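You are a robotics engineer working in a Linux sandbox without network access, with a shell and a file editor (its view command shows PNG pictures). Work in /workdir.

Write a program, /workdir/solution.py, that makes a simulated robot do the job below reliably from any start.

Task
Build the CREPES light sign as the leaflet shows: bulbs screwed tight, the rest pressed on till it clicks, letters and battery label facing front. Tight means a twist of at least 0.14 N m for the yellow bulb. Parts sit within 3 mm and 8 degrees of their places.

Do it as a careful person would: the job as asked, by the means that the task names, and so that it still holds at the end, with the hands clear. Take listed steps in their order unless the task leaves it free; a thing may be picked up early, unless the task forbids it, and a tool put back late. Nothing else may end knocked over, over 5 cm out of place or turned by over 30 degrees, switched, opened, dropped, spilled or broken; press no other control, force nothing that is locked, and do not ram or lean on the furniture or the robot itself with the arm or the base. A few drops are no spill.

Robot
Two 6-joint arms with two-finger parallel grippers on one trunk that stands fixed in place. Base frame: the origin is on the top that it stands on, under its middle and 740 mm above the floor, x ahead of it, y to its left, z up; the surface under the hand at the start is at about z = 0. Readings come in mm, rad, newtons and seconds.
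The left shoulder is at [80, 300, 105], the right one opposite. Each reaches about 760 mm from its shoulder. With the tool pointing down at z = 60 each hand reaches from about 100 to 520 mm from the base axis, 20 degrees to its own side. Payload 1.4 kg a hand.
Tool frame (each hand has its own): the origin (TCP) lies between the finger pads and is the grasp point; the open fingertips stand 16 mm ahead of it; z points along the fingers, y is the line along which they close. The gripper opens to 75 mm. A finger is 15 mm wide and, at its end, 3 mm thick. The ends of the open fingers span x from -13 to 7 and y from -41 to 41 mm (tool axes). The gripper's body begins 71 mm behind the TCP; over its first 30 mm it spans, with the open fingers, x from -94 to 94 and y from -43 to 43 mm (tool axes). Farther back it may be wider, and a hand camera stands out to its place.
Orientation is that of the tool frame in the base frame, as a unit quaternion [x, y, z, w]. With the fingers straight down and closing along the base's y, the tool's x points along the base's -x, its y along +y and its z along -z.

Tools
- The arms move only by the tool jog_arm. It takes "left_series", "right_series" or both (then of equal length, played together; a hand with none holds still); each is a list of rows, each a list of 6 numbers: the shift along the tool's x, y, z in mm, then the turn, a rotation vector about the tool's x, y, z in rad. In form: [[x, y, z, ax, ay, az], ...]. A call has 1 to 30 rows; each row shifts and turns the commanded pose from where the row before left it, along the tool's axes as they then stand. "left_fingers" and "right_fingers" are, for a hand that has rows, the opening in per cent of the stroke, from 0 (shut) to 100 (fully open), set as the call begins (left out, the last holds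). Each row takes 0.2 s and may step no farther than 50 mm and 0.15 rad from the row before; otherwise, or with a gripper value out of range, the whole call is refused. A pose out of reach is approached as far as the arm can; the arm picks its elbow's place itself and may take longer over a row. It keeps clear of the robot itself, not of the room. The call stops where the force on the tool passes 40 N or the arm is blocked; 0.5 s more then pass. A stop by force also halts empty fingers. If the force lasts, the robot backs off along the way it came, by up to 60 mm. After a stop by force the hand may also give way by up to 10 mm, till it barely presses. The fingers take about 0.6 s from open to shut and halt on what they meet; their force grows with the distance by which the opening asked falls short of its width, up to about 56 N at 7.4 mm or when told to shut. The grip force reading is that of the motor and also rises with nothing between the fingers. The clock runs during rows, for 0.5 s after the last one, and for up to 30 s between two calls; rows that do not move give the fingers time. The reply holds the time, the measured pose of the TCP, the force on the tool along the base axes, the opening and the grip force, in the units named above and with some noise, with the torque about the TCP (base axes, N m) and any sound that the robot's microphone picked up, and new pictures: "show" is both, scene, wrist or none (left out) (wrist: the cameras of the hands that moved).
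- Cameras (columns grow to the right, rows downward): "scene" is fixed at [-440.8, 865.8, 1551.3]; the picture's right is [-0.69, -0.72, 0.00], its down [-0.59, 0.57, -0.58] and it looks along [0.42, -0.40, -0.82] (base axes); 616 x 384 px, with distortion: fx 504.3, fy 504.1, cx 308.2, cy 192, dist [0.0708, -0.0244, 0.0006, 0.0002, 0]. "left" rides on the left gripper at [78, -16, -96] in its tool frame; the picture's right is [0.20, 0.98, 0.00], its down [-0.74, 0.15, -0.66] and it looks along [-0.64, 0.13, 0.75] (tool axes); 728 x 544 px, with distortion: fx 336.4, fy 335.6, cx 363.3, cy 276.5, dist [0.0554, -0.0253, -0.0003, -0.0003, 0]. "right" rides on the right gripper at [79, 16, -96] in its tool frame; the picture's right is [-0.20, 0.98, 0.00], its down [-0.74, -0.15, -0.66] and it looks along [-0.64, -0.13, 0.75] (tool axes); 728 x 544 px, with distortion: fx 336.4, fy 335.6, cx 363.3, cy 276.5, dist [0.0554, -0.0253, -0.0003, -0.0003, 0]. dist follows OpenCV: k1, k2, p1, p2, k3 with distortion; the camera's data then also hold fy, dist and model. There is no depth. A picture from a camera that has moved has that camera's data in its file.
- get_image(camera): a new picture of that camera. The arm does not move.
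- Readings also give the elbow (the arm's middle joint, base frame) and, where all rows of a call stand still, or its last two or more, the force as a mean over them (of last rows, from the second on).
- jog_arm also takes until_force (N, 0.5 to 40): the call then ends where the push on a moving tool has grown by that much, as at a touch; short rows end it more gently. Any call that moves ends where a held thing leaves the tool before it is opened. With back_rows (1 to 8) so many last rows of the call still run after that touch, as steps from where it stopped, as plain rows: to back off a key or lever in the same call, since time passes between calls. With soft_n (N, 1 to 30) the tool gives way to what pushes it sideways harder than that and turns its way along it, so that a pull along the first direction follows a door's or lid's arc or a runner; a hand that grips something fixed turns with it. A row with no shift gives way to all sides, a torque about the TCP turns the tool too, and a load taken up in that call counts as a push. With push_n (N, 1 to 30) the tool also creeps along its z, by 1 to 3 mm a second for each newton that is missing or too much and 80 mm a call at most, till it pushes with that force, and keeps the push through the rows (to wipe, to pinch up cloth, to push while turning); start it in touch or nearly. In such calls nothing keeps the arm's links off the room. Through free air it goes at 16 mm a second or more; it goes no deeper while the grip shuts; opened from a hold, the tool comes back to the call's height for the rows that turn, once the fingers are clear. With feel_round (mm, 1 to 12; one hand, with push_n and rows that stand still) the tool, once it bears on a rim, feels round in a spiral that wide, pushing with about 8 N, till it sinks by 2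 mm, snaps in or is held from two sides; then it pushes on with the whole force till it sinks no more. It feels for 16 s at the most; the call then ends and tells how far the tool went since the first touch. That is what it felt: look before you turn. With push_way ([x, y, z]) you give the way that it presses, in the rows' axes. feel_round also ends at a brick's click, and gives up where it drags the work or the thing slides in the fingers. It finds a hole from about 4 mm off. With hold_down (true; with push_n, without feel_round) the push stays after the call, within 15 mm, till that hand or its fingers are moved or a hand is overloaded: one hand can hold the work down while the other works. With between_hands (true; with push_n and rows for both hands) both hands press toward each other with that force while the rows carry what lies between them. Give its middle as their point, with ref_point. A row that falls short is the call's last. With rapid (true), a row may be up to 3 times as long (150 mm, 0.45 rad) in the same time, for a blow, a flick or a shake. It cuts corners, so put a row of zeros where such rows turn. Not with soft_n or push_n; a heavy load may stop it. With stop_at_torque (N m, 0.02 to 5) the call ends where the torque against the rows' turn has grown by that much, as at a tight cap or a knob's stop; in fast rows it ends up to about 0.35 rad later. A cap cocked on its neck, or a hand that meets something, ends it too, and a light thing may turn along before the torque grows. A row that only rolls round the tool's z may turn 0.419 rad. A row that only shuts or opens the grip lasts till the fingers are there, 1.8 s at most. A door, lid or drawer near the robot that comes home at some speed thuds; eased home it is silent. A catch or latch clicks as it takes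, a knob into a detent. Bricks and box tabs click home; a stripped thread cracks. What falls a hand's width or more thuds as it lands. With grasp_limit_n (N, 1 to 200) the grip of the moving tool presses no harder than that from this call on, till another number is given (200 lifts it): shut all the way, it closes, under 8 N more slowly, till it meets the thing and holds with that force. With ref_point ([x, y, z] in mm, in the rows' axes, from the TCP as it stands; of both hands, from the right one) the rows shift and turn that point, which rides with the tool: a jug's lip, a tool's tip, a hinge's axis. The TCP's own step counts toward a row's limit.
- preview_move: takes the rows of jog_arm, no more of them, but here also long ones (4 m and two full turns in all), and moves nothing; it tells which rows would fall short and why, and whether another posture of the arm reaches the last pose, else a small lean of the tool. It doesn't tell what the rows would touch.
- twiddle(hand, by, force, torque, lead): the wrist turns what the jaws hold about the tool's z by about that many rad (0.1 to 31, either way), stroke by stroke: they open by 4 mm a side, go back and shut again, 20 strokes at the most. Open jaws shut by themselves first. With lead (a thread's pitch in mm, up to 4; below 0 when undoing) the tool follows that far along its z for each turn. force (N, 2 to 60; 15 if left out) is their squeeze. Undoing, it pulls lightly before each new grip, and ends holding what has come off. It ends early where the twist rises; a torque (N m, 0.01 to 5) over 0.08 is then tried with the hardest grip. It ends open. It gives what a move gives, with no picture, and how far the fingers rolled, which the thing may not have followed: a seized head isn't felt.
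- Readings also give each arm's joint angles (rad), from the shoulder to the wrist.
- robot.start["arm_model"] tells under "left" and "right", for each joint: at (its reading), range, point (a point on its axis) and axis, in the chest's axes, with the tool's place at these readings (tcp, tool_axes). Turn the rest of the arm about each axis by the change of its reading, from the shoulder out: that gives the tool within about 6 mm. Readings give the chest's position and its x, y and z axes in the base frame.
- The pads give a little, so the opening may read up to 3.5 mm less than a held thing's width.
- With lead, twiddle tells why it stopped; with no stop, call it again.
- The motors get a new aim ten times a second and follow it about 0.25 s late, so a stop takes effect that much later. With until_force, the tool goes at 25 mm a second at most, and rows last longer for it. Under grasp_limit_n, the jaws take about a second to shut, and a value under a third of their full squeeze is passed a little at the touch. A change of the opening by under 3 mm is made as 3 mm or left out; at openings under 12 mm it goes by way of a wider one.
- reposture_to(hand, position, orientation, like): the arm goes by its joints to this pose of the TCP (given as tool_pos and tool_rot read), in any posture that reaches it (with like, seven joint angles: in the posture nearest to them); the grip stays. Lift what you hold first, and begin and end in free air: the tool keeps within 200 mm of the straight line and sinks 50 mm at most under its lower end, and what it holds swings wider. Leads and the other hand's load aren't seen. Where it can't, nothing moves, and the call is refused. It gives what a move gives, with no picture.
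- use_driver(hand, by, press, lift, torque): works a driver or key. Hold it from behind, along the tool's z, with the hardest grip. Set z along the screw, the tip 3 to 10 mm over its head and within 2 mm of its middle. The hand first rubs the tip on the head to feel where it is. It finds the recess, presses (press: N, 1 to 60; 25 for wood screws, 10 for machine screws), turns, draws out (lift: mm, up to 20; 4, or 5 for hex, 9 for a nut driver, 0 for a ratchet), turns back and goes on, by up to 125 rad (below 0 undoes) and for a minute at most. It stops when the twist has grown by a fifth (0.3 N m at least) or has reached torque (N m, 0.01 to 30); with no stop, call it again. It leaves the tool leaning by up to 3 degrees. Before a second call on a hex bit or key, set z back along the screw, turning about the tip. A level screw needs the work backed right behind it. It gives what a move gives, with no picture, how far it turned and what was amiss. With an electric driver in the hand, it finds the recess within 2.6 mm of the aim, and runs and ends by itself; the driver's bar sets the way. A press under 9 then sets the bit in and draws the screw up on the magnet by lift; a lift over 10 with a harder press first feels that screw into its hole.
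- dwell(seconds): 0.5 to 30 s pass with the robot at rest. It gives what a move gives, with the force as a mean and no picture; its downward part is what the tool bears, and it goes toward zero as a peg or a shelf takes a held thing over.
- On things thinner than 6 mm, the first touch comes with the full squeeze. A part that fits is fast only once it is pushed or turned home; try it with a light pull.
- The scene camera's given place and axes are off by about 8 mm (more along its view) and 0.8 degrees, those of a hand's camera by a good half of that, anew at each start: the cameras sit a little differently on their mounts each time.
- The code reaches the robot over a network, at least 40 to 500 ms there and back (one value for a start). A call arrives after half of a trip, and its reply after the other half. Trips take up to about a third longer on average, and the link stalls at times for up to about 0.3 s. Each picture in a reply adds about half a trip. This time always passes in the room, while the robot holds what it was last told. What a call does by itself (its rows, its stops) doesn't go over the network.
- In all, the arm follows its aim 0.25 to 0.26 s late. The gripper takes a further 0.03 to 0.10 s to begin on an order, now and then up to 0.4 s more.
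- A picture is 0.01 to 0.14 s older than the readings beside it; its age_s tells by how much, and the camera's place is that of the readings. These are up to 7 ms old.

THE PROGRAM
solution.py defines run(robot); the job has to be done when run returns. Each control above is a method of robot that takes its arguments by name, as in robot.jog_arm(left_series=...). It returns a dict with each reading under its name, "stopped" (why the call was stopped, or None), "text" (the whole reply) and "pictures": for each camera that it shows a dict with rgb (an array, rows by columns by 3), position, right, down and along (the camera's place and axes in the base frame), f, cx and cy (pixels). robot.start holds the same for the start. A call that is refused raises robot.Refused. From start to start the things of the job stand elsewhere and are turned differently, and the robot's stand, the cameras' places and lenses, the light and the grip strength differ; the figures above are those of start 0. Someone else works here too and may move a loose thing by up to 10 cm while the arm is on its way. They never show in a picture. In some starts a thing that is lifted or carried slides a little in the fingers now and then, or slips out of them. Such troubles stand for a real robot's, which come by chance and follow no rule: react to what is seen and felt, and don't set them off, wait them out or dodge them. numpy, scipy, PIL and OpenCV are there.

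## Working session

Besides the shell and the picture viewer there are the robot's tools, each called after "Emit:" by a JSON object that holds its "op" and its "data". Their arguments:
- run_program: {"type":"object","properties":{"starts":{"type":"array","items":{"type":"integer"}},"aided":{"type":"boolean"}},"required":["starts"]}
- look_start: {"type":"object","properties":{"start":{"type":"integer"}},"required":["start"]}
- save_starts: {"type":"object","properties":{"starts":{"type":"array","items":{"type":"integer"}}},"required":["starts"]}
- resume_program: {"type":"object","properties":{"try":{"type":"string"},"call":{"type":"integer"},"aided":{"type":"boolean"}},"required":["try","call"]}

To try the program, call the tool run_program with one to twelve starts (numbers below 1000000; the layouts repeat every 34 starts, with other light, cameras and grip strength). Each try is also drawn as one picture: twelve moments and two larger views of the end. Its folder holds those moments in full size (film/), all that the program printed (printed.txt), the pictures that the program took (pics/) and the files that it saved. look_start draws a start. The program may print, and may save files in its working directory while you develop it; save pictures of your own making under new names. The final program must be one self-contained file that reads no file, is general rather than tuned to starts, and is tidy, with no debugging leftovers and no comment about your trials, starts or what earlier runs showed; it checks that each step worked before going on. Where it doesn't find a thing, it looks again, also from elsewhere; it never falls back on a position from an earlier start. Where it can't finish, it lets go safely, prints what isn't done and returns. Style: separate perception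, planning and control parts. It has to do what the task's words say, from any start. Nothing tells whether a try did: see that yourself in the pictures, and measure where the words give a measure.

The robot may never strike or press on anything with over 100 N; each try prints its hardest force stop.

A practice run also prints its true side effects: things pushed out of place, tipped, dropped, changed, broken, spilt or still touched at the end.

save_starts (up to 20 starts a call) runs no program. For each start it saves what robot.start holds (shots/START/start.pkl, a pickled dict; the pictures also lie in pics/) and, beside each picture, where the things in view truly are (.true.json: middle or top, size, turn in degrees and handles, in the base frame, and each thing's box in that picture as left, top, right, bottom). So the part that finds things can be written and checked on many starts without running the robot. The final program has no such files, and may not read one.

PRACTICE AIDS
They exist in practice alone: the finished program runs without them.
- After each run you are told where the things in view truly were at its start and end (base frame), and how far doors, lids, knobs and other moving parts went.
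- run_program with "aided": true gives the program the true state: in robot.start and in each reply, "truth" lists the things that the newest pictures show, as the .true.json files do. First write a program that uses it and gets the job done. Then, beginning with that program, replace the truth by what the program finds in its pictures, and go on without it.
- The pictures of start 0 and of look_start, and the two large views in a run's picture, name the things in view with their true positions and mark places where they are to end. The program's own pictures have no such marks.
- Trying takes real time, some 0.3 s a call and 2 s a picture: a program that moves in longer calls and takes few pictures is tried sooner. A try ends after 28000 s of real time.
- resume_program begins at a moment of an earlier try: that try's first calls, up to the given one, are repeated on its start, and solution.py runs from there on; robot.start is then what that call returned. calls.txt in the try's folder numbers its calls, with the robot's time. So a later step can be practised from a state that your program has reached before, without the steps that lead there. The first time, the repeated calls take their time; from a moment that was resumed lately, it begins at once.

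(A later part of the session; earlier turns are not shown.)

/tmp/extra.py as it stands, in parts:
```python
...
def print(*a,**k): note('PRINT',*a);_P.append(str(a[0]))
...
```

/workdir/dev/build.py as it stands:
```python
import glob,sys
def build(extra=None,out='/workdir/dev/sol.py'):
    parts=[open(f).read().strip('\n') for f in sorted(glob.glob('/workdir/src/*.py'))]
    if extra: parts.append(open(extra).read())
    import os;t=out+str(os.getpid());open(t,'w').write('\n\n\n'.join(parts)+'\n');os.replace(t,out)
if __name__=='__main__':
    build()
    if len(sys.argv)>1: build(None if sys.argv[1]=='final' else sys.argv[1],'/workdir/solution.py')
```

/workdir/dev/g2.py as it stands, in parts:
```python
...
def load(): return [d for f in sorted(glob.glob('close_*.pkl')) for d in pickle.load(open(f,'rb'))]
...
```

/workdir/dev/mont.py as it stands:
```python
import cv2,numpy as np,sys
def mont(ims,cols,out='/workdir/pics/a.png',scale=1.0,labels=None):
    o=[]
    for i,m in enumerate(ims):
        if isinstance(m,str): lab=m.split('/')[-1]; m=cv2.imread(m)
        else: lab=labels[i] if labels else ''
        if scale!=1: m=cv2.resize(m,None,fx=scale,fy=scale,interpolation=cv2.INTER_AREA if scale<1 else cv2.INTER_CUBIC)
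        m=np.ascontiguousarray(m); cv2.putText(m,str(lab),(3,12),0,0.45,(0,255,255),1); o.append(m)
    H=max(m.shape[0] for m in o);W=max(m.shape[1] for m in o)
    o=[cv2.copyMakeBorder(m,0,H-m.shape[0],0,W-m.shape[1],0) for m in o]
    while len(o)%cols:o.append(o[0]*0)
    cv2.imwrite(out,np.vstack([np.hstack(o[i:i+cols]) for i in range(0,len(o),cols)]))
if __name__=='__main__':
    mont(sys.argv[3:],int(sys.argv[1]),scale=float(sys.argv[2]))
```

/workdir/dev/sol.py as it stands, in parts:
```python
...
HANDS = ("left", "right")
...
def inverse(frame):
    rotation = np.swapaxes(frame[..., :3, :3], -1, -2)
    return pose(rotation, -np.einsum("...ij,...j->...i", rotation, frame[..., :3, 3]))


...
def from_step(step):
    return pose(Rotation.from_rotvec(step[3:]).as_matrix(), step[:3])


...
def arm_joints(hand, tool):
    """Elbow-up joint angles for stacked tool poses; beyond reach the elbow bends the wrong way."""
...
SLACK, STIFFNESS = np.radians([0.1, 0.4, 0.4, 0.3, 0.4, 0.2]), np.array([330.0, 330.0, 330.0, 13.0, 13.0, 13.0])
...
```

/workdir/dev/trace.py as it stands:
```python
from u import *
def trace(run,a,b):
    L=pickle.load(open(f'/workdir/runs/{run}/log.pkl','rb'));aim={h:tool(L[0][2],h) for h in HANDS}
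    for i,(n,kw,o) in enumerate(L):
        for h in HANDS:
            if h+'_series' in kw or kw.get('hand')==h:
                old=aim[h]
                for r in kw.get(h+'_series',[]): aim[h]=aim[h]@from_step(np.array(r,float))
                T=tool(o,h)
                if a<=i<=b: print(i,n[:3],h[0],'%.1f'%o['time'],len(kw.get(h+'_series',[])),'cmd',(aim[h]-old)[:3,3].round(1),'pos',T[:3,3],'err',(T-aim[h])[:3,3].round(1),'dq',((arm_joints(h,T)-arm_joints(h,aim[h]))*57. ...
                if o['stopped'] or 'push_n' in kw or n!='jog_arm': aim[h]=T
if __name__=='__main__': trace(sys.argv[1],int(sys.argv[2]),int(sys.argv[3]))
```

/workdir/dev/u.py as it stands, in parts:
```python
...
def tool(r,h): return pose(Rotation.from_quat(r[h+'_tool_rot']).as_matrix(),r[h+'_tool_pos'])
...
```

Emit:
{"op": "run_program", "data": {"starts": [0,3,5,9,13,22], "aided": true}}

```text
start 0: the program ran to its end; ended at 632 s after 219 calls; force stops 0; side effects: none; picture: runs/013_start0/film.png
truly, at the start (base frame, mm): sign base middle [206.0, 38.0, 37.0], turned -84.0 degrees; yellow bulb middle [428.0, -90.0, 37.0], turned -88.0 degrees; yellow bulb middle [504.0, -87.0, 37.0], turned -88.0 degrees; yellow bulb middle [431.0, -166.0, 37.0], turned -88.0 degrees; yellow bulb middle [507.0, -163.0, 37.0], turned -88.0 degrees; dimmer knob middle [271.0, -280.0, 11.0], turned 136.0 degrees; battery pack middle [304.0, -379.0, 14.0], turned -81.0 degrees; letter c block middle [502.0, 217.0, 13.0], turned -159.0 degrees; letter r block middle [403.0, 273.0, 13.0], turned -168.0 degrees; letter e block middle [172.0, 409.0, 13.0], turned 118.0 degrees; letter p block middle [672.0, 334.0, 13.0], turned -146.0 degrees; letter e block middle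 [236.0, 532.0, 13.0], turned 40.0 degrees; letter s block middle [427.0, 468.0, 13.0], turned 88.0 degrees; bulb block middle [468.0, -126.0, 11.0], turned -88.0 degrees; sugar box middle [707.0, -420.0, 27.0], turned -95.0 degrees; leaflet middle [672.0, 29.0, 133.0], turned -88.0 degrees
truly, at the end (base frame, mm): sign base middle [206.0, 38.0, 37.0], turned -84.0 degrees; yellow bulb middle [155.0, 142.0, 63.0], turned 112.0 degrees; yellow bulb middle [170.0, -2.0, 63.0], turned 82.0 degrees; yellow bulb middle [163.0, 70.0, 63.0], turned 129.0 degrees; yellow bulb middle [508.0, -164.0, 37.0], turned -88.0 degrees; dimmer knob middle [271.0, -280.0, 11.0], turned 136.0 degrees; battery pack middle [304.0, -379.0, 14.0], turned -81.0 degrees; letter r block middle [403.0, 273.0, 13.0], turned -168.0 degrees; letter e block middle [172.0, 409.0, 13.0], turned 118.0 degrees; letter p block middle [672.0, 334.0, 13.0], turned -146.0 degrees; letter e block middle [236.0, 532.0, 13.0], turned 40.0 degrees; letter s block middle [427.0, 468.0, 13.0], turned 88.0 degrees; bulb block middle [468.0, -127.0, 11.0], turned -88.0 degrees; leaflet middle [672.0, 29.0, 133.0], turned -88.0 degrees; sugar box middle [707.0, -420.0, 27.0], turned -95.0 degrees
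219 632s real 1842.75 cpu 55.27 16 prints, last: ['CAP']

start 3: the program ran to its end; ended at 1359 s after 462 calls; force stops 0; side effects: none; picture: runs/013_start3/film.png
truly, at the start (base frame, mm): sign base middle [370.0, -95.0, 37.0], turned -139.0 degrees; yellow bulb middle [429.0, -340.0, 37.0], turned -89.0 degrees; yellow bulb middle [505.0, -339.0, 37.0], turned -89.0 degrees; yellow bulb middle [430.0, -416.0, 37.0], turned -89.0 degrees; yellow bulb middle [506.0, -415.0, 37.0], turned -89.0 degrees; dimmer knob middle [504.0, -515.0, 11.0], turned -27.0 degrees; battery pack middle [685.0, -337.0, 14.0], turned -11.0 degrees; letter c block middle [590.0, 386.0, 13.0], turned 160.0 degrees; letter r block middle [399.0, 214.0, 13.0], turned 108.0 degrees; letter e block middle [514.0, 216.0, 13.0], turned -18.0 degrees; letter p block middle [587.0, 211.0, 13.0], turned -65.0 degrees; letter e block middle [271.0, 237.0, 13.0], turned -133.0 degrees; letter s block middle [493.0, 363.0, 13.0], turned -12.0 degrees; bulb block middle [468.0, -377.0, 11.0], turned -89.0 degrees; leaflet middle [711.0, -50.0, 133.0], turned -90.0 degrees; lid middle [757.0, 470.0, 154.0], turned -96.0 degrees
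truly, at the end (base frame, mm): sign base middle [370.0, -95.0, 37.0], turned -139.0 degrees; yellow bulb middle [425.0, 6.0, 63.0], turned 161.0 degrees; yellow bulb middle [262.0, -136.0, 63.0], turned -77.0 degrees; yellow bulb middle [370.0, -41.0, 63.0], turned 56.0 degrees; yellow bulb middle [316.0, -88.0, 63.0], turned 148.0 degrees; dimmer knob middle [475.0, 51.0, 44.0], turned 41.0 degrees; battery pack middle [697.0, -336.0, 14.0], turned -11.0 degrees; letter c block middle [516.0, -27.0, 105.0], turned -138.0 degrees; letter r block middle [469.0, -67.0, 106.0], turned -138.0 degrees; letter e block middle [173.0, 31.0, 44.0], turned -43.0 degrees; letter p block middle [376.0, -149.0, 106.0], turned -139.0 degrees; letter e block middle [423.0, -108.0, 106.0], turned -139.0 degrees; letter s block middle [493.0, 363.0, 13.0], turned -12.0 degrees
462 1359s real 3830.48 cpu 216.51 16 prints, last: ['CAP']

start 5: the program ran to its end; ended at 1386 s after 467 calls; force stops 0; side effects: none; picture: runs/013_start5/film.png
truly, at the start (base frame, mm): sign base middle [387.0, -21.0, 37.0], turned -88.0 degrees; yellow bulb middle [434.0, -277.0, 37.0], turned -91.0 degrees; yellow bulb middle [510.0, -279.0, 37.0], turned -91.0 degrees; yellow bulb middle [433.0, -353.0, 37.0], turned -91.0 degrees; yellow bulb middle [509.0, -355.0, 37.0], turned -91.0 degrees; dimmer knob middle [264.0, -197.0, 11.0], turned 10.0 degrees; battery pack middle [342.0, -417.0, 14.0], turned -12.0 degrees; letter c block middle [357.0, 432.0, 13.0], turned 77.0 degrees; letter r block middle [456.0, 394.0, 13.0], turned 172.0 degrees; letter e block middle [489.0, 272.0, 13.0], turned -174.0 degrees; letter p block middle [670.0, 409.0, 13.0],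 turned 31.0 degrees; letter e block middle [215.0, 93.0, 13.0], turned -91.0 degrees; letter s block middle [402.0, 268.0, 13.0], turned 40.0 degrees; bulb block middle [471.0, -316.0, 11.0], turned -91.0 degrees; leaflet middle [658.0, -27.0, 133.0], turned -89.0 degrees; lid middle [707.0, 520.0, 154.0], turned -96.0 degrees
truly, at the end (base frame, mm): sign base middle [386.0, -21.0, 37.0], turned -88.0 degrees; yellow bulb middle [342.0, 85.0, 63.0], turned 2.0 degrees; dimmer knob middle [340.0, 152.0, 44.0], turned 104.0 degrees; battery pack middle [353.0, -202.0, 68.0], turned -88.0 degrees; letter p block middle [433.0, -51.0, 106.0], turned -88.0 degrees; letter e block middle [435.0, -113.0, 106.0], turned -88.0 degrees; letter s block middle [437.0, -175.0, 106.0], turned -88.0 degrees; bulb block middle [472.0, -316.0, 11.0], turned -91.0 degrees
467 1385s real 3899.17 cpu 136.22 3 prints, last: ['The sign is built.']

start 9: the program ran to its end; ended at 1573 s after 506 calls; force stops 0; side effects: none; picture: runs/013_start9/film.png
truly, at the start (base frame, mm): sign base middle [305.0, 99.0, 37.0], turned -180.0 degrees; yellow bulb middle [394.0, -227.0, 37.0], turned -67.0 degrees; yellow bulb middle [464.0, -198.0, 37.0], turned -67.0 degrees; yellow bulb middle [423.0, -298.0, 37.0], turned -67.0 degrees; yellow bulb middle [493.0, -268.0, 37.0], turned -67.0 degrees; dimmer knob middle [476.0, -121.0, 11.0], turned -126.0 degrees; battery pack middle [229.0, -104.0, 14.0], turned 63.0 degrees; letter c block middle [211.0, 490.0, 13.0], turned -54.0 degrees; letter r block middle [577.0, 38.0, 13.0], turned -1.0 degrees; letter e block middle [203.0, 360.0, 13.0], turned 56.0 degrees; letter p block middle [495.0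, 541.0, 13.0], turned 61.0 degrees; letter e block middle [344.0, 387.0, 13.0], turned 20.0 degrees; letter s block middle [445.0, 321.0, 13.0], turned -162.0 degrees; bulb block middle [443.0, -248.0, 11.0], turned -67.0 degrees; leaflet middle [720.0, 61.0, 133.0], turned -88.0 degrees; sugar box middle [757.0, -470.0, 27.0], turned -95.0 degrees
truly, at the end (base frame, mm): sign base middle [305.0, 99.0, 37.0], turned -180.0 degrees; yellow bulb middle [413.0, 140.0, 63.0], turned 38.0 degrees; yellow bulb middle [269.0, 138.0, 63.0], turned 129.0 degrees; yellow bulb middle [341.0, 139.0, 63.0], turned 14.0 degrees; battery pack middle [126.0, 137.0, 69.0], turned -179.0 degrees; letter c block middle [460.0, 55.0, 105.0], turned -180.0 degrees; letter r block middle [398.0, 55.0, 106.0], turned -179.0 degrees; letter e block middle [212.0, 53.0, 106.0], turned -179.0 degrees; letter p block middle [274.0, 54.0, 106.0], turned -180.0 degrees; letter e block middle [336.0, 54.0, 106.0], turned -179.0 degrees; letter s block middle [569.0, 616.0, 13.0], turned 9.0 degrees; bulb block middle [443.0, -248.0, 11.0], turned -67.0 degrees
506 1572s real 4261.83 cpu 221.65 16 prints, last: ['CAP']

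start 13: the program ran to its end; ended at 1536 s after 516 calls; force stops 0; side effects: none; picture: runs/013_start13/film.png
truly, at the start (base frame, mm): sign base middle [412.0, 0.0, 37.0], turned -90.0 degrees; yellow bulb middle [406.0, -286.0, 37.0], turned -103.0 degrees; yellow bulb middle [480.0, -304.0, 37.0], turned -103.0 degrees; yellow bulb middle [389.0, -360.0, 37.0], turned -103.0 degrees; yellow bulb middle [463.0, -378.0, 37.0], turned -103.0 degrees; dimmer knob middle [433.0, -470.0, 11.0], turned -72.0 degrees; battery pack middle [561.0, -120.0, 14.0], turned -5.0 degrees; letter c block middle [548.0, 410.0, 13.0], turned -108.0 degrees; letter r block middle [476.0, 276.0, 13.0], turned -144.0 degrees; letter e block middle [206.0, 420.0, 13.0], turned -28.0 degrees; letter p block middle [295.0, 247.0, 13.0], turned 167.0 degrees; letter e block middle [258.0, 320.0, 13.0], turned -96.0 degrees; letter s block middle [257.0, 51.0, 13.0], turned -119.0 degrees; bulb block middle [434.0, -332.0, 11.0], turned -103.0 degrees; leaflet middle [717.0, 14.0, 133.0], turned -88.0 degrees; coffee jar middle [757.0, 520.0, 82.0], turned -96.0 degrees
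truly, at the end (base frame, mm): sign base middle [412.0, 0.0, 37.0], turned -90.0 degrees; yellow bulb middle [372.0, 36.0, 63.0], turned 166.0 degrees; yellow bulb middle [372.0, -108.0, 63.0], turned 92.0 degrees; yellow bulb middle [372.0, 108.0, 63.0], turned -44.0 degrees; yellow bulb middle [372.0, -36.0, 63.0], turned 122.0 degrees; dimmer knob middle [372.0, 175.0, 44.0], turned -59.0 degrees; battery pack middle [234.0, -412.0, 38.0], turned -103.0 degrees; letter c block middle [457.0, 155.0, 105.0], turned -90.0 degrees; letter r block middle [457.0, 93.0, 106.0], turned -90.0 degrees; letter e block middle [457.0, -93.0, 106.0], turned -90.0 degrees; letter p block middle [457.0, -31.0, 106.0], turned -90.0 degrees; letter e block middle [457.0, 31.0, 106.0], turned -90.0 degrees; letter s block middle [457.0, -155.0, 106.0], turned -90.0 degrees; bulb block middle [436.0, -330.0, 11.0], turned -102.0 degrees
516 1536s real 4268.37 cpu 156.50 10 prints, last: ['Not done: battery']

start 22: the program ran to its end; ended at 1452 s after 492 calls; force stops 0; side effects: none; picture: runs/013_start22/film.png
truly, at the start (base frame, mm): sign base middle [362.0, 50.0, 37.0], turned -90.0 degrees; yellow bulb middle [351.0, -245.0, 37.0], turned -75.0 degrees; yellow bulb middle [425.0, -225.0, 37.0], turned -75.0 degrees; yellow bulb middle [371.0, -318.0, 37.0], turned -75.0 degrees; yellow bulb middle [444.0, -299.0, 37.0], turned -75.0 degrees; dimmer knob middle [639.0, -301.0, 11.0], turned -46.0 degrees; battery pack middle [189.0, 38.0, 14.0], turned 151.0 degrees; letter c block middle [473.0, 398.0, 13.0], turned -142.0 degrees; letter r block middle [680.0, 303.0, 13.0], turned 128.0 degrees; letter e block middle [240.0, 532.0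, 13.0], turned 59.0 degrees; letter p block middle [566.0, 307.0, 13.0], turned 1.0 degrees; letter e block middle [261.0, 388.0, 13.0], turned 72.0 degrees; letter s block middle [490.0, 6.0, 13.0], turned -68.0 degrees; bulb block middle [398.0, -272.0, 11.0], turned -75.0 degrees; sugar box middle [707.0, -470.0, 27.0], turned -95.0 degrees; leaflet middle [672.0, 6.0, 133.0], turned -92.0 degrees
truly, at the end (base frame, mm): sign base middle [362.0, 50.0, 37.0], turned -90.0 degrees; yellow bulb middle [322.0, 158.0, 63.0], turned 105.0 degrees; yellow bulb middle [322.0, 14.0, 63.0], turned 179.0 degrees; yellow bulb middle [322.0, 86.0, 63.0], turned -16.0 degrees; dimmer knob middle [322.0, 225.0, 44.0], turned 8.0 degrees; battery pack middle [322.0, -128.0, 68.0], turned -90.0 degrees; letter c block middle [407.0, 205.0, 105.0], turned -90.0 degrees; letter r block middle [407.0, 143.0, 106.0], turned -90.0 degrees; letter e block middle [407.0, 81.0, 106.0], turned -90.0 degrees; letter p block middle [407.0, 19.0, 106.0], turned -90.0 degrees; letter s block middle [247.0, 516.0, 13.0], turned 31.0 degrees; bulb block middle [399.0, -269.0, 11.0], turned -74.0 degrees
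492 1452s real 3995.26 cpu 191.03 14 prints, last: ['Not done: letter 6 (S)']
```

```bash
cd /workdir; cat /tmp/d3.txt | cut -c1-200; for s in 0 3 5 9 13 22; do echo == $s; egrep "PRINT|DONE|FAILED|RELEASED|SLID" runs/013_start$s/notes.txt | cut -c1-130 | awk '{ if ($3=="DONE") printf "%s %s %s%s; ", $1,$2,$4,$5; else print "\n"$0}' | grep -v '^$'; done
```

```text
11 OK 1107s 381c 98p cpu76 +Pl bu:r40 bu:r24 bu:r7 bu:r7 kn:rl0 ba:rrrr7 C:???+Pl~C28/80ll15 R:ll14 E:ll14 P:ll28 E:llr28 S:lr14 0
12 OK 1033s 358c 91p cpu77  bu:r32 bu:r15 bu:r7 bu:r7 kn:r0 ba:rl0 C:lr7 R:~R34/100llr7 E:llr14 P:ll7 E:lll7 S:lll7 0
13 OK 1114s 382c 97p cpu99  bu:r24 bu:r7 bu:r0 bu:r0 kn:rl0 ba:?~b11/80rllrr0 C:ll14 R:ll14 E:lll21 P:lr21 E:llr21 S:lr14 0
14 OK 1105s 382c 98p cpu92 ~R22/200 bu:r32 bu:r15 bu:r7 bu:r0 kn:???+Rr~k17/140rl0 ba:rr7 C:lll21 R:rl14 E:ll28 P:ll35 E:llr21 S:llr21 0
15 OK 1032s 361c 93p cpu89  bu:r7 bu:r7 bu:r24 bu:r31 kn:r0 ba:rrll0 C:lr7 R:lr7 E:lr7 P:~P28/60ll7 E:lll7 S:lll0 0
16 OK 1044s 354c 84p cpu81  bu:r40 bu:r24 bu:r7 bu:r7 kn:l0 ba:rr7 C:lrl24 R:rrl32 E:rl42 P:llr42 E:lr27 S:lr21 0
31 OK 1029s 357c 93p cpu69  bu:r7 bu:r0 bu:r0 bu:r7 kn:r0 ba:rllll24 C:ll7 R:llr7 E:ll7 P:ll14 E:~E22/80ll7 S:ll21 0
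32 OK 1016s 363c 94p cpu81  bu:r0 bu:r0 bu:r0 bu:r0 kn:rr0 ba:rrr15 C:ll7 R:ll7 E:lll7 P:lll14 E:lll21 S:lll28 0
33 OK 1053s 364c 93p cpu73  bu:r7 bu:r7 bu:r24 bu:r24 kn:r0 ba:rrrr0 C:lll7 R:ll7 E:ll14 P:lrr14 E:llr7 S:lr14 0
== 0
61 224s bulb1; 106 352s bulb2; 
112 369s PRINT bulb 3: the bulb was not gripped
117 383s PRINT bulb 3: the bulb was not gripped
122 397s PRINT bulb 3: the bulb was not gripped
127 412s PRINT bulb 3: the bulb was not gripped
173 538s bulb3; 
179 555s PRINT bulb 4: the bulb was not gripped
183 562s PRINT bulb 4: the bulb was not gripped
187 568s PRINT bulb 4: the bulb was not gripped
191 574s PRINT bulb 4: the bulb was not gripped
195 580s PRINT bulb 4: the bulb was not gripped
199 586s PRINT bulb 4: the bulb was not gripped
203 596s PRINT bulb 4: the bulb was not gripped
207 605s PRINT bulb 4: the bulb was not gripped
211 611s PRINT bulb 4: the bulb was not gripped
215 622s PRINT bulb 4: the bulb was not gripped
219 632s PRINT bulb 4: the bulb was not gripped
== 3
79 257s bulb1; 121 366s bulb2; 
125 376s PRINT bulb 3: the bulb was not gripped
129 382s PRINT bulb 3: the bulb was not gripped
173 496s bulb3; 
177 505s PRINT bulb 4: the bulb was not gripped
220 608s bulb4; 234 638s knob; 
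241 671s PRINT battery: the battery is not where it was
251 711s PRINT battery: the battery is not where it was
265 775s PRINT battery: the battery is not where it was
278 831s PRINT battery: the battery is not where it was
287 868s FAILED battery
320 958s letter1; 351 1034s letter2; 383 1133s letter3; 
388 1151s PRINT letter 4 (P): the P was not gripped
408 1206s PRINT letter 4 (P): the P was not gripped
421 1232s letter4; 
426 1244s PRINT letter 5 (E): the E was not gripped
430 1261s PRINT letter 5 (E): the E was not gripped
434 1274s PRINT letter 5 (E): the E was not gripped
438 1291s PRINT letter 5 (E): the E was not gripped
458 1353s PRINT letter 5 (E): the E was not gripped
462 1359s PRINT letter 5 (E): the E was not gripped
== 5
66 250s bulb1; 110 378s bulb2; 156 510s bulb3; 198 633s bulb4; 213 670s knob; 282 884s battery; 
284 892s PRINT letter 1 (C): the C does not lie as was thought
313 963s letter1; 344 1044s letter2; 375 1132s letter3; 
376 1138s PRINT letter 4 (P): the P does not lie as was thought
411 1237s letter4; 433 1296s letter5; 466 1382s letter6; 
467 1385s PRINT The sign is built.
== 9
57 212s bulb1; 102 334s bulb2; 150 465s bulb3; 196 592s bulb4; 
201 608s PRINT knob: the knob was not gripped
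202 615s PRINT knob: the knob does not lie as was thought
213 672s PRINT knob: the R does not lie as was thought
218 703s PRINT knob: the knob is not where it was
236 748s knob; 
238 759s PRINT battery: the battery does not lie as was thought
242 786s PRINT battery: the battery does not lie as was thought
279 888s battery; 310 971s letter1; 345 1078s letter2; 368 1139s letter3; 
372 1154s PRINT letter 4 (P): the P was not gripped
376 1166s PRINT letter 4 (P): the P was not gripped
380 1178s PRINT letter 4 (P): the P was not gripped
384 1189s PRINT letter 4 (P): the P was not gripped
388 1200s PRINT letter 4 (P): the P was not gripped
419 1276s letter4; 
431 1306s PRINT letter 5 (E): the E was not gripped
444 1332s letter5; 
457 1370s PRINT letter 6 (S): the S slipped out of the fingers
487 1496s PRINT letter 6 (S): no S was found
506 1572s PRINT letter 6 (S): no S was found
== 13
66 239s bulb1; 112 371s bulb2; 158 500s bulb3; 201 622s bulb4; 223 681s knob; 
254 807s PRINT battery: the battery does not lie as was thought
313 980s   held SLID [  7.5  -0.4   2.2   0.8 -19.8   1.2] gap 27.60 0.18/18 0.47/50 0.47/50 0.77/58 0.47/50 0.33/33 0.47/50
315 985s PRINT battery: a move was cut short: something is in the way
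317 991s PRINT battery: a move was cut short: it fell short
319 995s PRINT battery: a move was cut short: it fell short
321 999s PRINT battery: a move was cut short: it fell short
323 1004s PRINT battery: a move was cut short: it fell short
325 1009s PRINT battery: a move was cut short: it fell short
327 1015s PRINT battery: a move was cut short: it fell short
332 1028s PRINT battery: the battery does not lie as was thought
332 1028s FAILED battery
358 1093s letter1; 390 1180s letter2; 419 1267s letter3; 455 1360s letter4; 491 1468s letter5; 515 1533s letter6; 
516 1536s PRINT Not done: battery
== 22
76 268s bulb1; 122 389s bulb2; 168 515s bulb3; 213 636s bulb4; 
214 642s PRINT knob: the knob does not lie as was thought
220 674s PRINT knob: the knob is not where it was
226 693s PRINT knob: the knob was not gripped
239 723s knob; 265 795s battery; 
270 814s PRINT letter 1 (C): the C was not gripped
274 831s PRINT letter 1 (C): the C was not gripped
294 887s PRINT letter 1 (C): the C was not gripped
310 918s letter1; 
326 967s PRINT letter 2 (R): the R was not gripped
348 1018s letter2; 
354 1033s PRINT letter 3 (E): the E was not gripped
358 1042s PRINT letter 3 (E): the E was not gripped
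370 1077s PRINT letter 3 (E): the E was not gripped
385 1112s letter3; 419 1199s letter4; 443 1262s letter5; 
475 1410s PRINT letter 6 (S): the S was not gripped
487 1442s PRINT letter 6 (S): the S was not gripped
491 1449s PRINT letter 6 (S): the S was not gripped
491 1449s FAILED letter 6 (S)
492 1452s PRINT Not done: letter 6 (S)
```

```bash
cd /workdir/dev; awk '$1>=106 && $1<=131' ../runs/013_start0/notes.txt | cut -c1-200 | head -30; python3 trace.py 013_start0 107 117 | cut -c1-200;  python3 trace.py 013_start3 122 126 | cut -c1-200; python3 trace.py 013_start3 384 388 | cut -c1-200;python3 trace.py 013_start9 369 376 | cut -c1-200; python3 trace.py 013_start22 266 274 | cut -c1-200
```

```text
106 352s   seat  0.76/448 moved [0.1 1.2 1.2] 
106 352s   bulb left -0.01 0.91/66 TRUE [163.0, 70.0, 63.0] yaw 129.0 tilt 0
106 352s DONE bulb 2
106 352s PLAN bulb 3 [ 505. -100.   37.] r/16>[177.  -2.  42.]u cpu 0.9
109 365s   sight bulb 0.96 60 [-0.6 -5.8 -2.6  0.  -0.  -0. ]
112 369s PRINT bulb 3: the bulb was not gripped
112 369s PLAN bulb 3 [ 507. -173.   37.] r/8>[177.  -2.  42.]u cpu 0.9
114 379s   sight bulb 0.84 60 [-2.6  1.3 -4.2  0.   0.   0.1]
117 383s PRINT bulb 3: the bulb was not gripped
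117 383s PLAN bulb 3 [510. -97.  35.] r/16>[177.  -2.  42.]u cpu 0.9
119 393s   sight bulb 0.92 60 [-1.   0.6 -0.7 -0.   0.  -0. ]
122 397s PRINT bulb 3: the bulb was not gripped
122 397s PLAN bulb 3 [ 509. -171.   33.] r/8>[177.  -2.  42.]u cpu 1.0
124 408s   sight bulb 0.84 65 [ 0.9  0.9 -0.7  0.  -0.1  0. ]
127 412s PRINT bulb 3: the bulb was not gripped
127 412s PLAN bulb 3 [510. -96.  35.] r/24>[177.  -2.  42.]u cpu 1.1
129 422s   sight bulb 1.00 52 [-0.2  0.3  0.5  0.   0.   0. ]
107 jog l 357.1 16 cmd [ 76.3 359.8 256.7] pos [244.5 440.1 377. ] err [-4.4  1.5  0.5] dq [-0.8 -0.2 -0.2  0.5  0.1  0. ] F [-0.2, -0.8, -1.4] {}
108 jog r 361.0 16 cmd [ 146.6   79.1 -128.3] pos [ 434.8 -303.6  254.9] err [ 2.3 -1.4  1.2] dq [-0.4  1.1 -1.9  1.  -0.1  0.3] F [-2.8, -0.4, -1.7] {'right_fingers': 82.66666666666667}
109 jog r 365.0 16 cmd [  62.6  223.  -152.9] pos [499.  -81.2 101.8] err [ 3.9 -2.   1. ] dq [-0.5  1.4 -2.8  1.7 -0.1 -0.1] F [-2.6, -2.1, -1.2] {'right_fingers': 82.66666666666667}
110 jog r 366.9 5 cmd [ 13.3  -3.8 -43.2] pos [511.8 -87.3  59.2] err [ 3.5 -4.3  1.6] dq [-0.6  0.7 -1.5  1.1  0.1 -0.1] F [1.0, 0.7, -0.2] {}
111 jog r 367.9 1 cmd [0. 0. 0.] pos [511.7 -87.4  59.1] err [ 3.4 -4.4  1.5] dq [-0.6  0.6 -1.4  1.   0.1 -0.1] F [1.2, 0.2, 1.5] {'right_fingers': 82.66666666666667}
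112 jog r 369.0 2 cmd [-5.3  3.5 42.3] pos [507.8 -83.8 100.5] err [ 4.7 -4.2  0.6] dq [-0.7  1.1 -2.2  1.2  0.  -0.5] F [-3.2, -2.3, -1.0] {}
113 jog r 374.6 19 cmd [-135.2 -104.4   21.3] pos [ 372.3 -186.7  120.3] err [ 4.4 -2.8 -0.9] dq [-0.5  0.9 -1.   0.3  0.2 -0.6] F [-0.4, -0.5, -0.9] {'right_fingers': 82.66666666666667}
114 jog r 379.1 19 cmd [136.2  15.7 -27.8] pos [ 507.4 -172.3   92. ] err [ 3.4 -4.1 -1.4] dq [-0.5  0.7 -1.   0.3  0.4 -0.4] F [-1.9, 0.0, -0.5] {'right_fingers': 82.66666666666667}
115 jog r 381.1 5 cmd [  3.6   8.  -46.1] pos [ 510.3 -164.7   48. ] err [ 2.7 -4.5  0.7] dq [-0.5  0.7 -1.3  0.9  0.3 -0.4] F [-1.7, -0.4, -0.4] {}
116 jog r 382.1 1 cmd [0. 0. 0.] pos [ 510.3 -164.7   48.1] err [ 2.7 -4.5  0.8] dq [-0.5  0.7 -1.4  1.   0.3 -0.4] F [-1.4, 0.4, 0.3] {'right_fingers': 82.66666666666667}
117 jog r 383.3 2 cmd [  1.1 -10.   42.8] pos [ 512.  -173.    86.7] err [ 3.3 -2.8 -3.4] dq [-0.4  0.8 -0.6 -0.   0.1  0.4] F [-2.5, -0.3, -1.0] {}
122 jog r 372.2 21 cmd [ 131.5 -292.2  -25.1] pos [ 509.5 -331.9   94. ] err [ 3.7  1.5 -1.5] dq [ 0.1  1.3 -1.8  0.8 -0.3 -0.6] F [2.5, 1.6, 0.6] {'right_fingers': 82.66666666666667}
123 jog r 374.1 6 cmd [ -2.   -9.  -44.1] pos [ 508.3 -339.6   52.6] err [4.5 2.8 1.2] dq [ 0.3  1.2 -2.3  1.3 -0.2 -0.5] F [0.1, -1.1, 0.9] {}
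124 jog r 374.9 1 cmd [0. 0. 0.] pos [ 508.2 -339.6   52.5] err [4.4 2.8 1.1] dq [ 0.3  1.2 -2.2  1.3 -0.2 -0.5] F [0.2, 0.5, 0.3] {'right_fingers': 82.66666666666667}
125 jog r 376.1 2 cmd [ 4.5  2.7 43.2] pos [ 513.5 -338.1   93.4] err [ 5.2  1.6 -1.2] dq [ 0.2  1.2 -1.8  0.4 -0.  -0.4] F [-2.9, -0.6, -1.4] {}
126 jog r 378.4 4 cmd [-4.5 -2.7 -1.1] pos [ 508.4 -339.7   91.2] err [ 4.6  2.7 -2.3] dq [ 0.2  1.6 -2.2  1.  -0.2 -0.8] F [2.5, -0.3, -0.1] {'right_fingers': 82.66666666666667}
384 jog r 1143.2 12 cmd [-160.6 -299.1  188. ] pos [ 255.7 -413.6  370. ] err [2.6 0.5 2.6] dq [ 1.   1.2 -1.8  0.9  1.   1. ] F [0.5, 0.8, 0.9] {}
385 jog l 1147.0 16 cmd [ 339.9 -225.  -329.3] pos [593.4 221.3  58.3] err [3.2 0.1 5.6] dq [-0.1  1.1 -3.3  2.2 -0.2 -0.3] F [-1.5, -0.2, 0.4] {'left_fingers': 96.0}
386 jog l 1149.0 6 cmd [ 28.3   5.7 -37.4] pos [621.2 227.2  20.3] err [2.7 0.3 4.9] dq [-0.1  0.6 -2.1  1.3  0.1  0. ] F [-3.3, 0.2, 0.5] {}
387 jog l 1149.8 1 cmd [0. 0. 0.] pos [621.3 227.2  20.3] err [2.8 0.3 4.9] dq [-0.1  0.6 -2.2  1.3  0.1  0. ] F [-2.6, 0.4, -0.6] {'left_fingers': 96.0}
388 jog l 1150.8 2 cmd [-19.   -9.3  39.5] pos [605.3 217.8  57. ] err [5.7 0.2 2.1] dq [-0.3  1.5 -3.2  1.2 -0.6 -0.6] F [4.2, -1.4, 0.2] {}
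369 jog l 1149.9 19 cmd [ 137.8  519.  -112.8] pos [457.  570.   65.1] err [-6.4  1.9  1.5] dq [-0.6 -2.2  3.8 -1.6  0.1  0.3] F [-3.2, -1.9, -1.0] {'left_fingers': 96.0}
370 jog l 1152.0 5 cmd [ -0.8  -5.5 -41.9] pos [455.9 565.7  21.7] err [-6.6  3.2  0. ] dq [-0.7 -1.1  2.1 -0.8  0.1 -0.1] F [0.2, 0.2, 0.7] {}
371 jog l 1153.0 1 cmd [0. 0. 0.] pos [456.1 565.8  21.7] err [-6.4  3.3  0. ] dq [-0.7 -1.   1.9 -0.7  0.1 -0.1] F [-1.2, -1.4, -0.6] {'left_fingers': 96.0}
372 jog l 1154.1 2 cmd [-10.    5.4  41.7] pos [447.2 570.1  61.3] err [-5.3  2.2 -2.1] dq [-0.6 -1.6  3.4 -1.9  0.1  0.3] F [-2.2, -1.6, -0.3] {}
373 jog l 1161.7 5 cmd [-1.   1.2 -0.5] pos [444.9 570.6  61.5] err [-6.7  1.5 -1.4] dq [-0.5 -0.9  1.8 -0.5  0.3  0.3] F [2.9, 1.7, 0.4] {'left_fingers': 96.0}
374 jog l 1163.7 5 cmd [  9.8  -3.8 -39.7] pos [454.6 568.   24.7] err [-6.8  2.7  1.5] dq [-0.7 -1.4  2.1 -0.8  0.1 -0.2] F [-0.4, -0.1, 0.8] {}
375 jog l 1164.7 1 cmd [0. 0. 0.] pos [454.8 567.9  23.9] err [-6.6  2.6  0.7] dq [-0.7 -1.2  2.  -0.8  0.  -0.2] F [-1.9, -1.7, 0.6] {'left_fingers': 96.0}
376 jog l 1165.9 2 cmd [-16.7   8.1  40.9] pos [439.  575.3  59.4] err [-5.7  1.9 -4.8] dq [-0.5 -1.1  3.  -1.9  0.2  0.3] F [-1.0, -1.1, -0.8] {}
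266 jog l 806.0 18 cmd [ 49.3 254.5  33.3] pos [376.1 148.8 164.9] err [ 1.2 -0.5 -2.1] dq [ 0.2 -0.1  0.5 -0.7  0.5  0.7] F [1.6, -1.2, 1.0] {'left_fingers': 96.0}
267 jog l 810.4 18 cmd [ 113.8  228.  -103.9] pos [483.3 376.9  62.1] err [-5.4 -0.4 -0.9] dq [-0.  -1.5  2.4 -1.1  0.4  0.8] F [-2.1, -0.3, -0.4] {'left_fingers': 96.0}
268 jog l 812.3 5 cmd [  5.3  -8.3 -43.9] pos [490.1 371.6  22.6] err [-3.9  2.5  3.5] dq [-0.4 -1.2  1.1 -0.1  0.3  0.4] F [0.3, 0.6, 0.3] {}
269 jog l 813.2 1 cmd [0. 0. 0.] pos [490.  371.6  22.6] err [-4.   2.5  3.5] dq [-0.4 -1.1  0.9  0.1  0.2  0.2] F [-0.5, 0.3, 0.3] {'left_fingers': 96.0}
270 jog l 814.4 2 cmd [-10.3  10.1  44.2] pos [479.8 382.2  63.5] err [-3.9  3.   0.2] dq [-0.5 -1.   1.4 -0.6  0.1  0.8] F [0.4, -0.6, -0.5] {}
271 jog l 826.4 28 cmd [10.1 -6.2 -0. ] pos [489.8 374.3  64. ] err [-4.1  1.3  0.7] dq [-0.3 -0.7  1.1 -0.1 -0.   0.9] F [2.1, -0.3, 0.4] {'left_fingers': 96.0}
272 jog l 828.5 5 cmd [  1.   -2.1 -42.4] pos [490.6 372.9  23.3] err [-4.3  2.   2.4] dq [-0.4 -1.2  1.6 -0.5  0.   0.7] F [-1.7, 0.4, 0.5] {}
273 jog l 829.5 1 cmd [0. 0. 0.] pos [490.5 373.   23.2] err [-4.4  2.1  2.3] dq [-0.4 -1.3  1.6 -0.6  0.   0.7] F [-0.7, 0.2, 0.5] {'left_fingers': 96.0}
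274 jog l 830.6 2 cmd [-6.3  4.4 44.3] pos [485.8 377.5  62.5] err [-2.8  2.2 -2.7] dq [-0.3 -0.8  1.9 -1.2  0.1  0.3] F [1.6, 0.5, -1.2] {}
```

```bash
cd /workdir/dev; cat > play.py <<'E'
from u import *
R=[];S=[];M=[]
for run in sorted(glob.glob('/workdir/runs/01[23]_start*')):
    L=pickle.load(open(run+'/log.pkl','rb'));aim={h:tool(L[0][2],h) for h in HANDS};q={h:arm_joints(h,aim[h]) for h in HANDS};rr=[]
    for i,(n,kw,o) in enumerate(L[1:],1):
        if o['stopped'] or 'grasp_limit_n' in kw or any('out of reach' in k for k in o): break
        for h in HANDS:
            if h+'_series' in kw:
                for r in kw[h+'_series']:
                    aim[h]=aim[h]@from_step(np.array(r,float));a=arm_joints(h,aim[h]);q[h]=np.clip(q[h],a-SLACK,a+SLACK)
                m=arm_joints(h,tool(o,h));rr.append(np.r_[m-a,q[h]-a,h=='left']);q[h]=np.clip(m,a-SLACK,a+SLACK)
    rr=np.array(rr);rr[:,:12]*=57.3
    print(run[-11:],len(rr),'mean L',rr[rr[:,12]>0,:6].mean(0),'R',rr[rr[:,12]==0,:6].mean(0),'slope',(rr[:,:6]*rr[:,6:12]).sum(0)/(rr[:,6:12]**2).sum(0));R.append(rr)
R=np.vstack(R);print('raw',R[:,:6].std(0),'res',(R[:,:6]-R[:,6:12]).std(0),'slope',(R[:,:6]*R[:,6:12]).sum(0)/(R[:,6:12]**2).sum(0))
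E
python3 play.py
```

```text
/012_start0 24 mean L [-0.03 -0.46  0.65 -0.35  0.06 -0.09] R [ 0.07 -0.07  0.08  0.08 -0.07  0.21] slope [-0.1   0.18  0.16  0.44  0.61  1.45]
/012_start1 27 mean L [ 0.13  0.   -0.1   0.19  0.09  0.17] R [ 0.15 -0.17  0.44 -0.26  0.26  0.07] slope [0.34 0.1  0.23 0.06 0.79 1.24]
012_start13 25 mean L [ 0.05 -0.26  0.4  -0.19  0.15 -0.04] R [-0.01 -0.02 -0.05 -0.47  0.04 -0.03] slope [-0.18  0.52  0.18  0.95  0.93  0.94]
012_start22 23 mean L [-0.12  0.49 -1.15  0.73 -0.05 -0.  ] R [-0.01 -0.21  0.42 -0.13  0.01  0.13] slope [-0.13 -0.09 -0.53  0.95  0.69  1.19]
/012_start3 25 mean L [ 0.21 -0.01 -0.    0.01  0.15 -0.09] R [ 0.1   0.2  -0.21  0.2   0.1  -0.01] slope [0.88 0.11 0.35 0.84 0.56 1.46]
/012_start5 24 mean L [ 0.06 -0.13  0.23 -0.77  0.06 -0.02] R [-0.01  0.11 -0.31  0.37  0.07  0.02] slope [-0.03 -0.18 -0.7   1.3   0.63  1.69]
/013_start0 24 mean L [ 0.09 -0.29  0.62 -0.34  0.16  0.08] R [ 0.12  0.03 -0.06  0.19  0.04  0.04] slope [ 0.46  0.08 -0.02  0.43  0.35  1.01]
013_start13 25 mean L [ 0.1   0.12 -0.34  0.24  0.1   0.16] R [ 0.05  0.07 -0.09 -0.21  0.03  0.02] slope [0.78 0.47 0.03 0.78 0.74 1.39]
013_start22 34 mean L [ 0.06  0.03 -0.43  0.17 -0.    0.11] R [-0.03 -0.18  0.52 -0.28 -0.05 -0.02] slope [0.81 0.57 0.6  0.74 0.67 1.43]
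/013_start3 25 mean L [ 0.02  0.06 -0.07  0.04  0.09 -0.05] R [ 0.01  0.12 -0.2   0.13  0.06 -0.17] slope [1.31 0.01 0.2  0.85 0.58 1.39]
/013_start5 25 mean L [-0.02  0.13 -0.11 -0.19 -0.   -0.2 ] R [ 0.08 -0.1   0.06  0.05  0.17  0.11] slope [-0.06  0.21 -0.11  0.81  0.5   1.69]
/013_start9 22 mean L [ 0.3   0.13 -0.3   0.19  0.23  0.19] R [ 0.09 -0.14  0.15  0.01  0.16  0.05] slope [0.74 0.62 0.35 0.58 0.44 1.48]
raw [0.29 0.49 0.91 0.78 0.36 0.37] res [0.29 0.56 0.98 0.75 0.31 0.28] slope [0.42 0.23 0.08 0.72 0.63 1.36]
```

```bash
cd /workdir/dev; cat > play.py <<'E'
from u import *
from scipy.optimize import least_squares
data=[]
for run in sorted(glob.glob('/workdir/runs/01[23]_start*')):
    L=pickle.load(open(run+'/log.pkl','rb'));aim={h:tool(L[0][2],h) for h in HANDS};rr={h:[] for h in HANDS}
    for i,(n,kw,o) in enumerate(L[1:],1):
        if o['stopped'] or 'grasp_limit_n' in kw or any('out of reach' in k for k in o): break
        for h in HANDS:
            if h+'_series' in kw:
                A=[aim[h]]
                for r in kw[h+'_series']: A.append(A[-1]@from_step(np.array(r,float)))
                aim[h]=A[-1];rr[h].append((np.array(A),arm_joints(h,tool(o,h))))
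    for h in HANDS:
        sg=[];q=None
        for A,m in rr[h]:
            J=arm_joints(h,A);q=J[0] if q is None else q
            for a in J: q=np.clip(q,a-SLACK,a+SLACK)
            sg.append((q-a)/SLACK)
        data.append((h,np.array([A[-1] for A,m in rr[h]]),np.array([m for A,m in rr[h]]),np.array(sg),tool(L[0][2],h)))
def res(x,d,s):
    h,A,M,sg,T0=d;return M-arm_joints(h,T0@from_step(x*[1,1,1,.01,.01,.01])@inverse(T0)@A)-sg*s
s=np.zeros(6)
for it in range(3):
    X=[least_squares(lambda x:res(x,d,s).ravel(),np.zeros(6)).x for d in data]
    R=np.vstack([res(x,d,0*s) for x,d in zip(X,data)]);G=np.vstack([d[3] for d in data])
    print('raw',R.std(0)*57.3,'res',(R-G*s).std(0)*57.3,'mean',R.mean(0)*57.3);s=(R*G).sum(0)/(G*G).sum(0);print(s*57.3)
print(np.array(X).std(0),np.array(X).mean(0))
print(np.array([(d[4]@from_step(x*[1,1,1,.01,.01,.01]))[:3,3] for x,d in zip(X,data)])[:8])
E
python3 play.py
```

```text
raw [0.24 0.35 0.61 0.65 0.36 0.39] res [0.24 0.35 0.61 0.65 0.36 0.39] mean [ 0.   -0.04 -0.02 -0.05 -0.01  0.03]
[0.01 0.08 0.04 0.21 0.25 0.26]
raw [0.24 0.35 0.61 0.65 0.36 0.39] res [0.24 0.34 0.6  0.61 0.27 0.3 ] mean [-0.   -0.04 -0.03 -0.02 -0.01  0.03]
[0.01 0.09 0.05 0.23 0.26 0.27]
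raw [0.24 0.35 0.61 0.65 0.36 0.39] res [0.24 0.34 0.6  0.61 0.27 0.3 ] mean [-0.   -0.04 -0.03 -0.01 -0.01  0.03]
[0.01 0.1  0.05 0.23 0.26 0.27]
[0.88 0.8  1.01 0.38 0.3  0.18] [ 0.09 -0.22  0.08  0.09  0.05 -0.  ]
[[ 395.33  298.4   131.19]
 [ 398.75 -297.86  130.93]
 [ 399.24  296.85  137.08]
 [ 230.12 -503.53  131.67]
 [ 396.26  298.76  130.07]
 [ 398.67 -297.57  129.8 ]
 [ 398.46  295.21  134.95]
 [ 396.78 -297.45  129.83]]
```

```bash
cd /workdir/dev; grep -h FORCE ../runs/013*/notes.txt | cut -c1-100 | head -30; echo; awk '$1>=234 && $1<=288' ../runs/013_start3/notes.txt | cut -c1-170 | grep -v "look "| head -60
```

```text
275 885s   FORCE [3.1, -6.2, 19.0] drag
307 968s   FORCE [-0.5, -2.2, 15.9] sink
317 991s   FORCE [4.1, 5.0, 20.6] resume
321 999s   FORCE [5.1, -1.2, 16.2] resume
325 1009s   FORCE [3.3, -0.8, 14.9] resume
445 1342s   FORCE [-0.6, -1.4, 14.4] sink
259 826s   FORCE [-2.7, -9.8, 15.5] take
260 828s   FORCE [-4.5, -11.4, 20.7] correct
261 830s   FORCE [-4.6, -7.7, 19.6] grip
244 801s   FORCE [2.9, -7.2, 17.7] drag
256 831s   FORCE [10.4, 0.6, 14.9] correct

234 638s DONE knob
234 638s PLAN battery [ 687. -348.   15.] cpu 1.2
234 638s DRAG battery [ 687. -348.   15.] False None cpu 0.3
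235 644s things
235 644s PLAN battery [ 687. -348.   15.] cpu 1.1
235 644s DRAG battery [ 687. -348.   15.] False None cpu 0.3
236 648s things
236 648s PLAN battery [ 687. -348.   15.] cpu 1.2
236 648s DRAG battery [ 687. -348.   15.] False None cpu 0.3
237 654s things
237 654s PLAN battery [ 687. -348.   15.] cpu 1.1
237 654s DRAG battery [ 687. -348.   15.] False None cpu 0.3
237 654s DRAG battery [ 687. -348.   15.] True right [ -99. -196.    0.] 51 cpu 0.3
238 660s   sight battery 0.80 141 [-2.8 -3.1 -7.4  0.7 -0.5  0.9]
241 671s   sight battery 0.16 42 [ 2.2  1.3 -3.3  0.4  8.5 -0. ]
241 671s PRINT battery: the battery is not where it was
244 680s things
245 684s things bat(686,-358)0.3
245 684s PLAN battery [ 687. -359.   15.] cpu 1.3
245 684s DRAG battery [ 687. -359.   15.] False None cpu 0.3
246 689s things
246 689s PLAN battery [ 687. -359.   15.] cpu 1.2
246 689s DRAG battery [ 687. -359.   15.] False None cpu 0.3
247 693s things
247 693s PLAN battery [ 687. -359.   15.] cpu 1.2
247 693s DRAG battery [ 687. -359.   15.] False None cpu 0.3
247 693s DRAG battery [ 687. -359.   15.] True right [-169. -197.    0.] 45 cpu 0.4
248 700s   sight battery 0.88 129 [-2.3 -1.5  4.7 -0.  -0.1  0.6]
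251 711s   sight battery 0.24 37 [-12.1   2.6  -6.2   0.3   4.5   0.1]
251 711s PRINT battery: the battery is not where it was
253 716s things
254 720s things
255 728s things
256 732s things
258 740s things bat(687,-356)0.3
258 740s PLAN battery [ 688. -356.   15.] cpu 1.2
258 740s DRAG battery [ 688. -356.   15.] False None cpu 0.3
259 746s things
259 746s PLAN battery [ 688. -356.   15.] cpu 1.3
259 746s DRAG battery [ 688. -356.   15.] False None cpu 0.3
260 750s things
260 750s PLAN battery [ 688. -356.   15.] cpu 1.2
260 750s DRAG battery [ 688. -356.   15.] False None cpu 0.3
261 757s things
261 757s PLAN battery [ 688. -356.   15.] cpu 1.2
261 757s DRAG battery [ 688. -356.   15.] False None cpu 0.3
261 757s DRAG battery [ 688. -356.   15.] True right [-170. -196.    0.] 45 cpu 0.4
262 763s   sight battery 0.89 133 [-6.8 -0.9  4.4 -0.  -0.1  0.2]
265 775s   sight battery 0.22 38 [-8.4  2.4 -9.3  0.3  3.1 -0. ]
265 775s PRINT battery: the battery is not where it was
267 780s things
268 784s things
269 791s things
270 794s things
272 803s things bat(690,-356)0.3
272 803s PLAN battery [ 691. -356.   15.] cpu 1.1
272 803s DRAG battery [ 691. -356.   15.] False None cpu 0.3
273 808s things
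273 808s PLAN battery [ 691. -356.   15.] cpu 1.1
273 808s DRAG battery [ 691. -356.   15.] False None cpu 0.3
```

```bash
cd /workdir/dev; cat sh.py; python3 trace.py 013_start3 238 241 | cut -c1-200; python3 trace.py 013_start3 248 251 | cut -c1-200; python3 sh.py 013_start3 2 0.8 238 241 248 251
```

```text
from u import *
L=loadlog(sys.argv[1]);D={i:p['file'] for i,(n,kw,o) in enumerate(L) for h,p in o['pictures'].items()}
ims=[cv2.imread(D[int(i)])[:440] for i in sys.argv[4:]]
ims=[np.uint8(255*(m/255.)**.8) for m in ims]
mont(ims,int(sys.argv[2]),scale=float(sys.argv[3]),labels=sys.argv[4:])
238 jog r 660.2 15 cmd [ 154.7  -69.7 -160.8] pos [ 655.1 -320.8   71.2] err [-0.4 -1.4  0.8] dq [-0.1  0.1 -0.7  1.1  0.3  0.3] F [-0.2, 0.4, 1.4] {'right_fingers': 0.0}
239 jog r 664.8 19 cmd [  2.9 -59.6 -43.9] pos [ 666.1 -379.5   36. ] err [ 7.7 -0.5  9.5] dq [ 0.  -0.2 -0.1 -2.2 -0.2  0.7] F [-0.9, -0.1, 0.2] {}
240 jog r 669.0 18 cmd [ -67.5 -145.2    1.6] pos [ 588.7 -526.5   30.9] err [-2.1 -2.3  2.7] dq [-0.2 -0.8  0.7 -0.3  0.6  0.1] F [0.2, 0.1, 1.4] {}
241 jog r 670.6 5 cmd [-21.1  -1.3  32.9] pos [ 569.5 -527.5   60.7] err [-0.3 -1.9 -0.3] dq [-0.  -0.  -0.   0.   0.7  0.2] F [1.4, -1.5, 0.4] {}
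248 jog r 699.9 18 cmd [ 128.6   -6.8 -168.1] pos [ 657.9 -329.4   71.4] err [-2.6 -1.6 -0.6] dq [ 0.  -0.1 -0.   0.8  0.6 -0.1] F [-2.5, 0.7, -0.2] {'right_fingers': 0.0}
249 jog r 704.9 21 cmd [-23.1 -55.2 -43.6] pos [ 637.8 -385.4   28.1] err [ 0.4 -2.3 -0.3] dq [-0.2  0.   0.1 -0.4  0.3  0.2] F [3.2, -0.2, -0.3] {}
250 jog r 709.5 20 cmd [-114.2 -139.5    1. ] pos [ 521.  -523.5   30.3] err [-2.2 -1.   0.9] dq [-0.  -0.4  0.2  0.3  0.7  0.2] F [0.9, -0.6, -0.7] {}
251 jog r 711.2 5 cmd [-19.2  -0.1  32.9] pos [ 503.8 -523.4   62.9] err [-0.1 -0.8  0.5] dq [ 0.  -0.2  0.3 -0.4  0.4  0.4] F [2.4, -0.6, -0.4] {}
```

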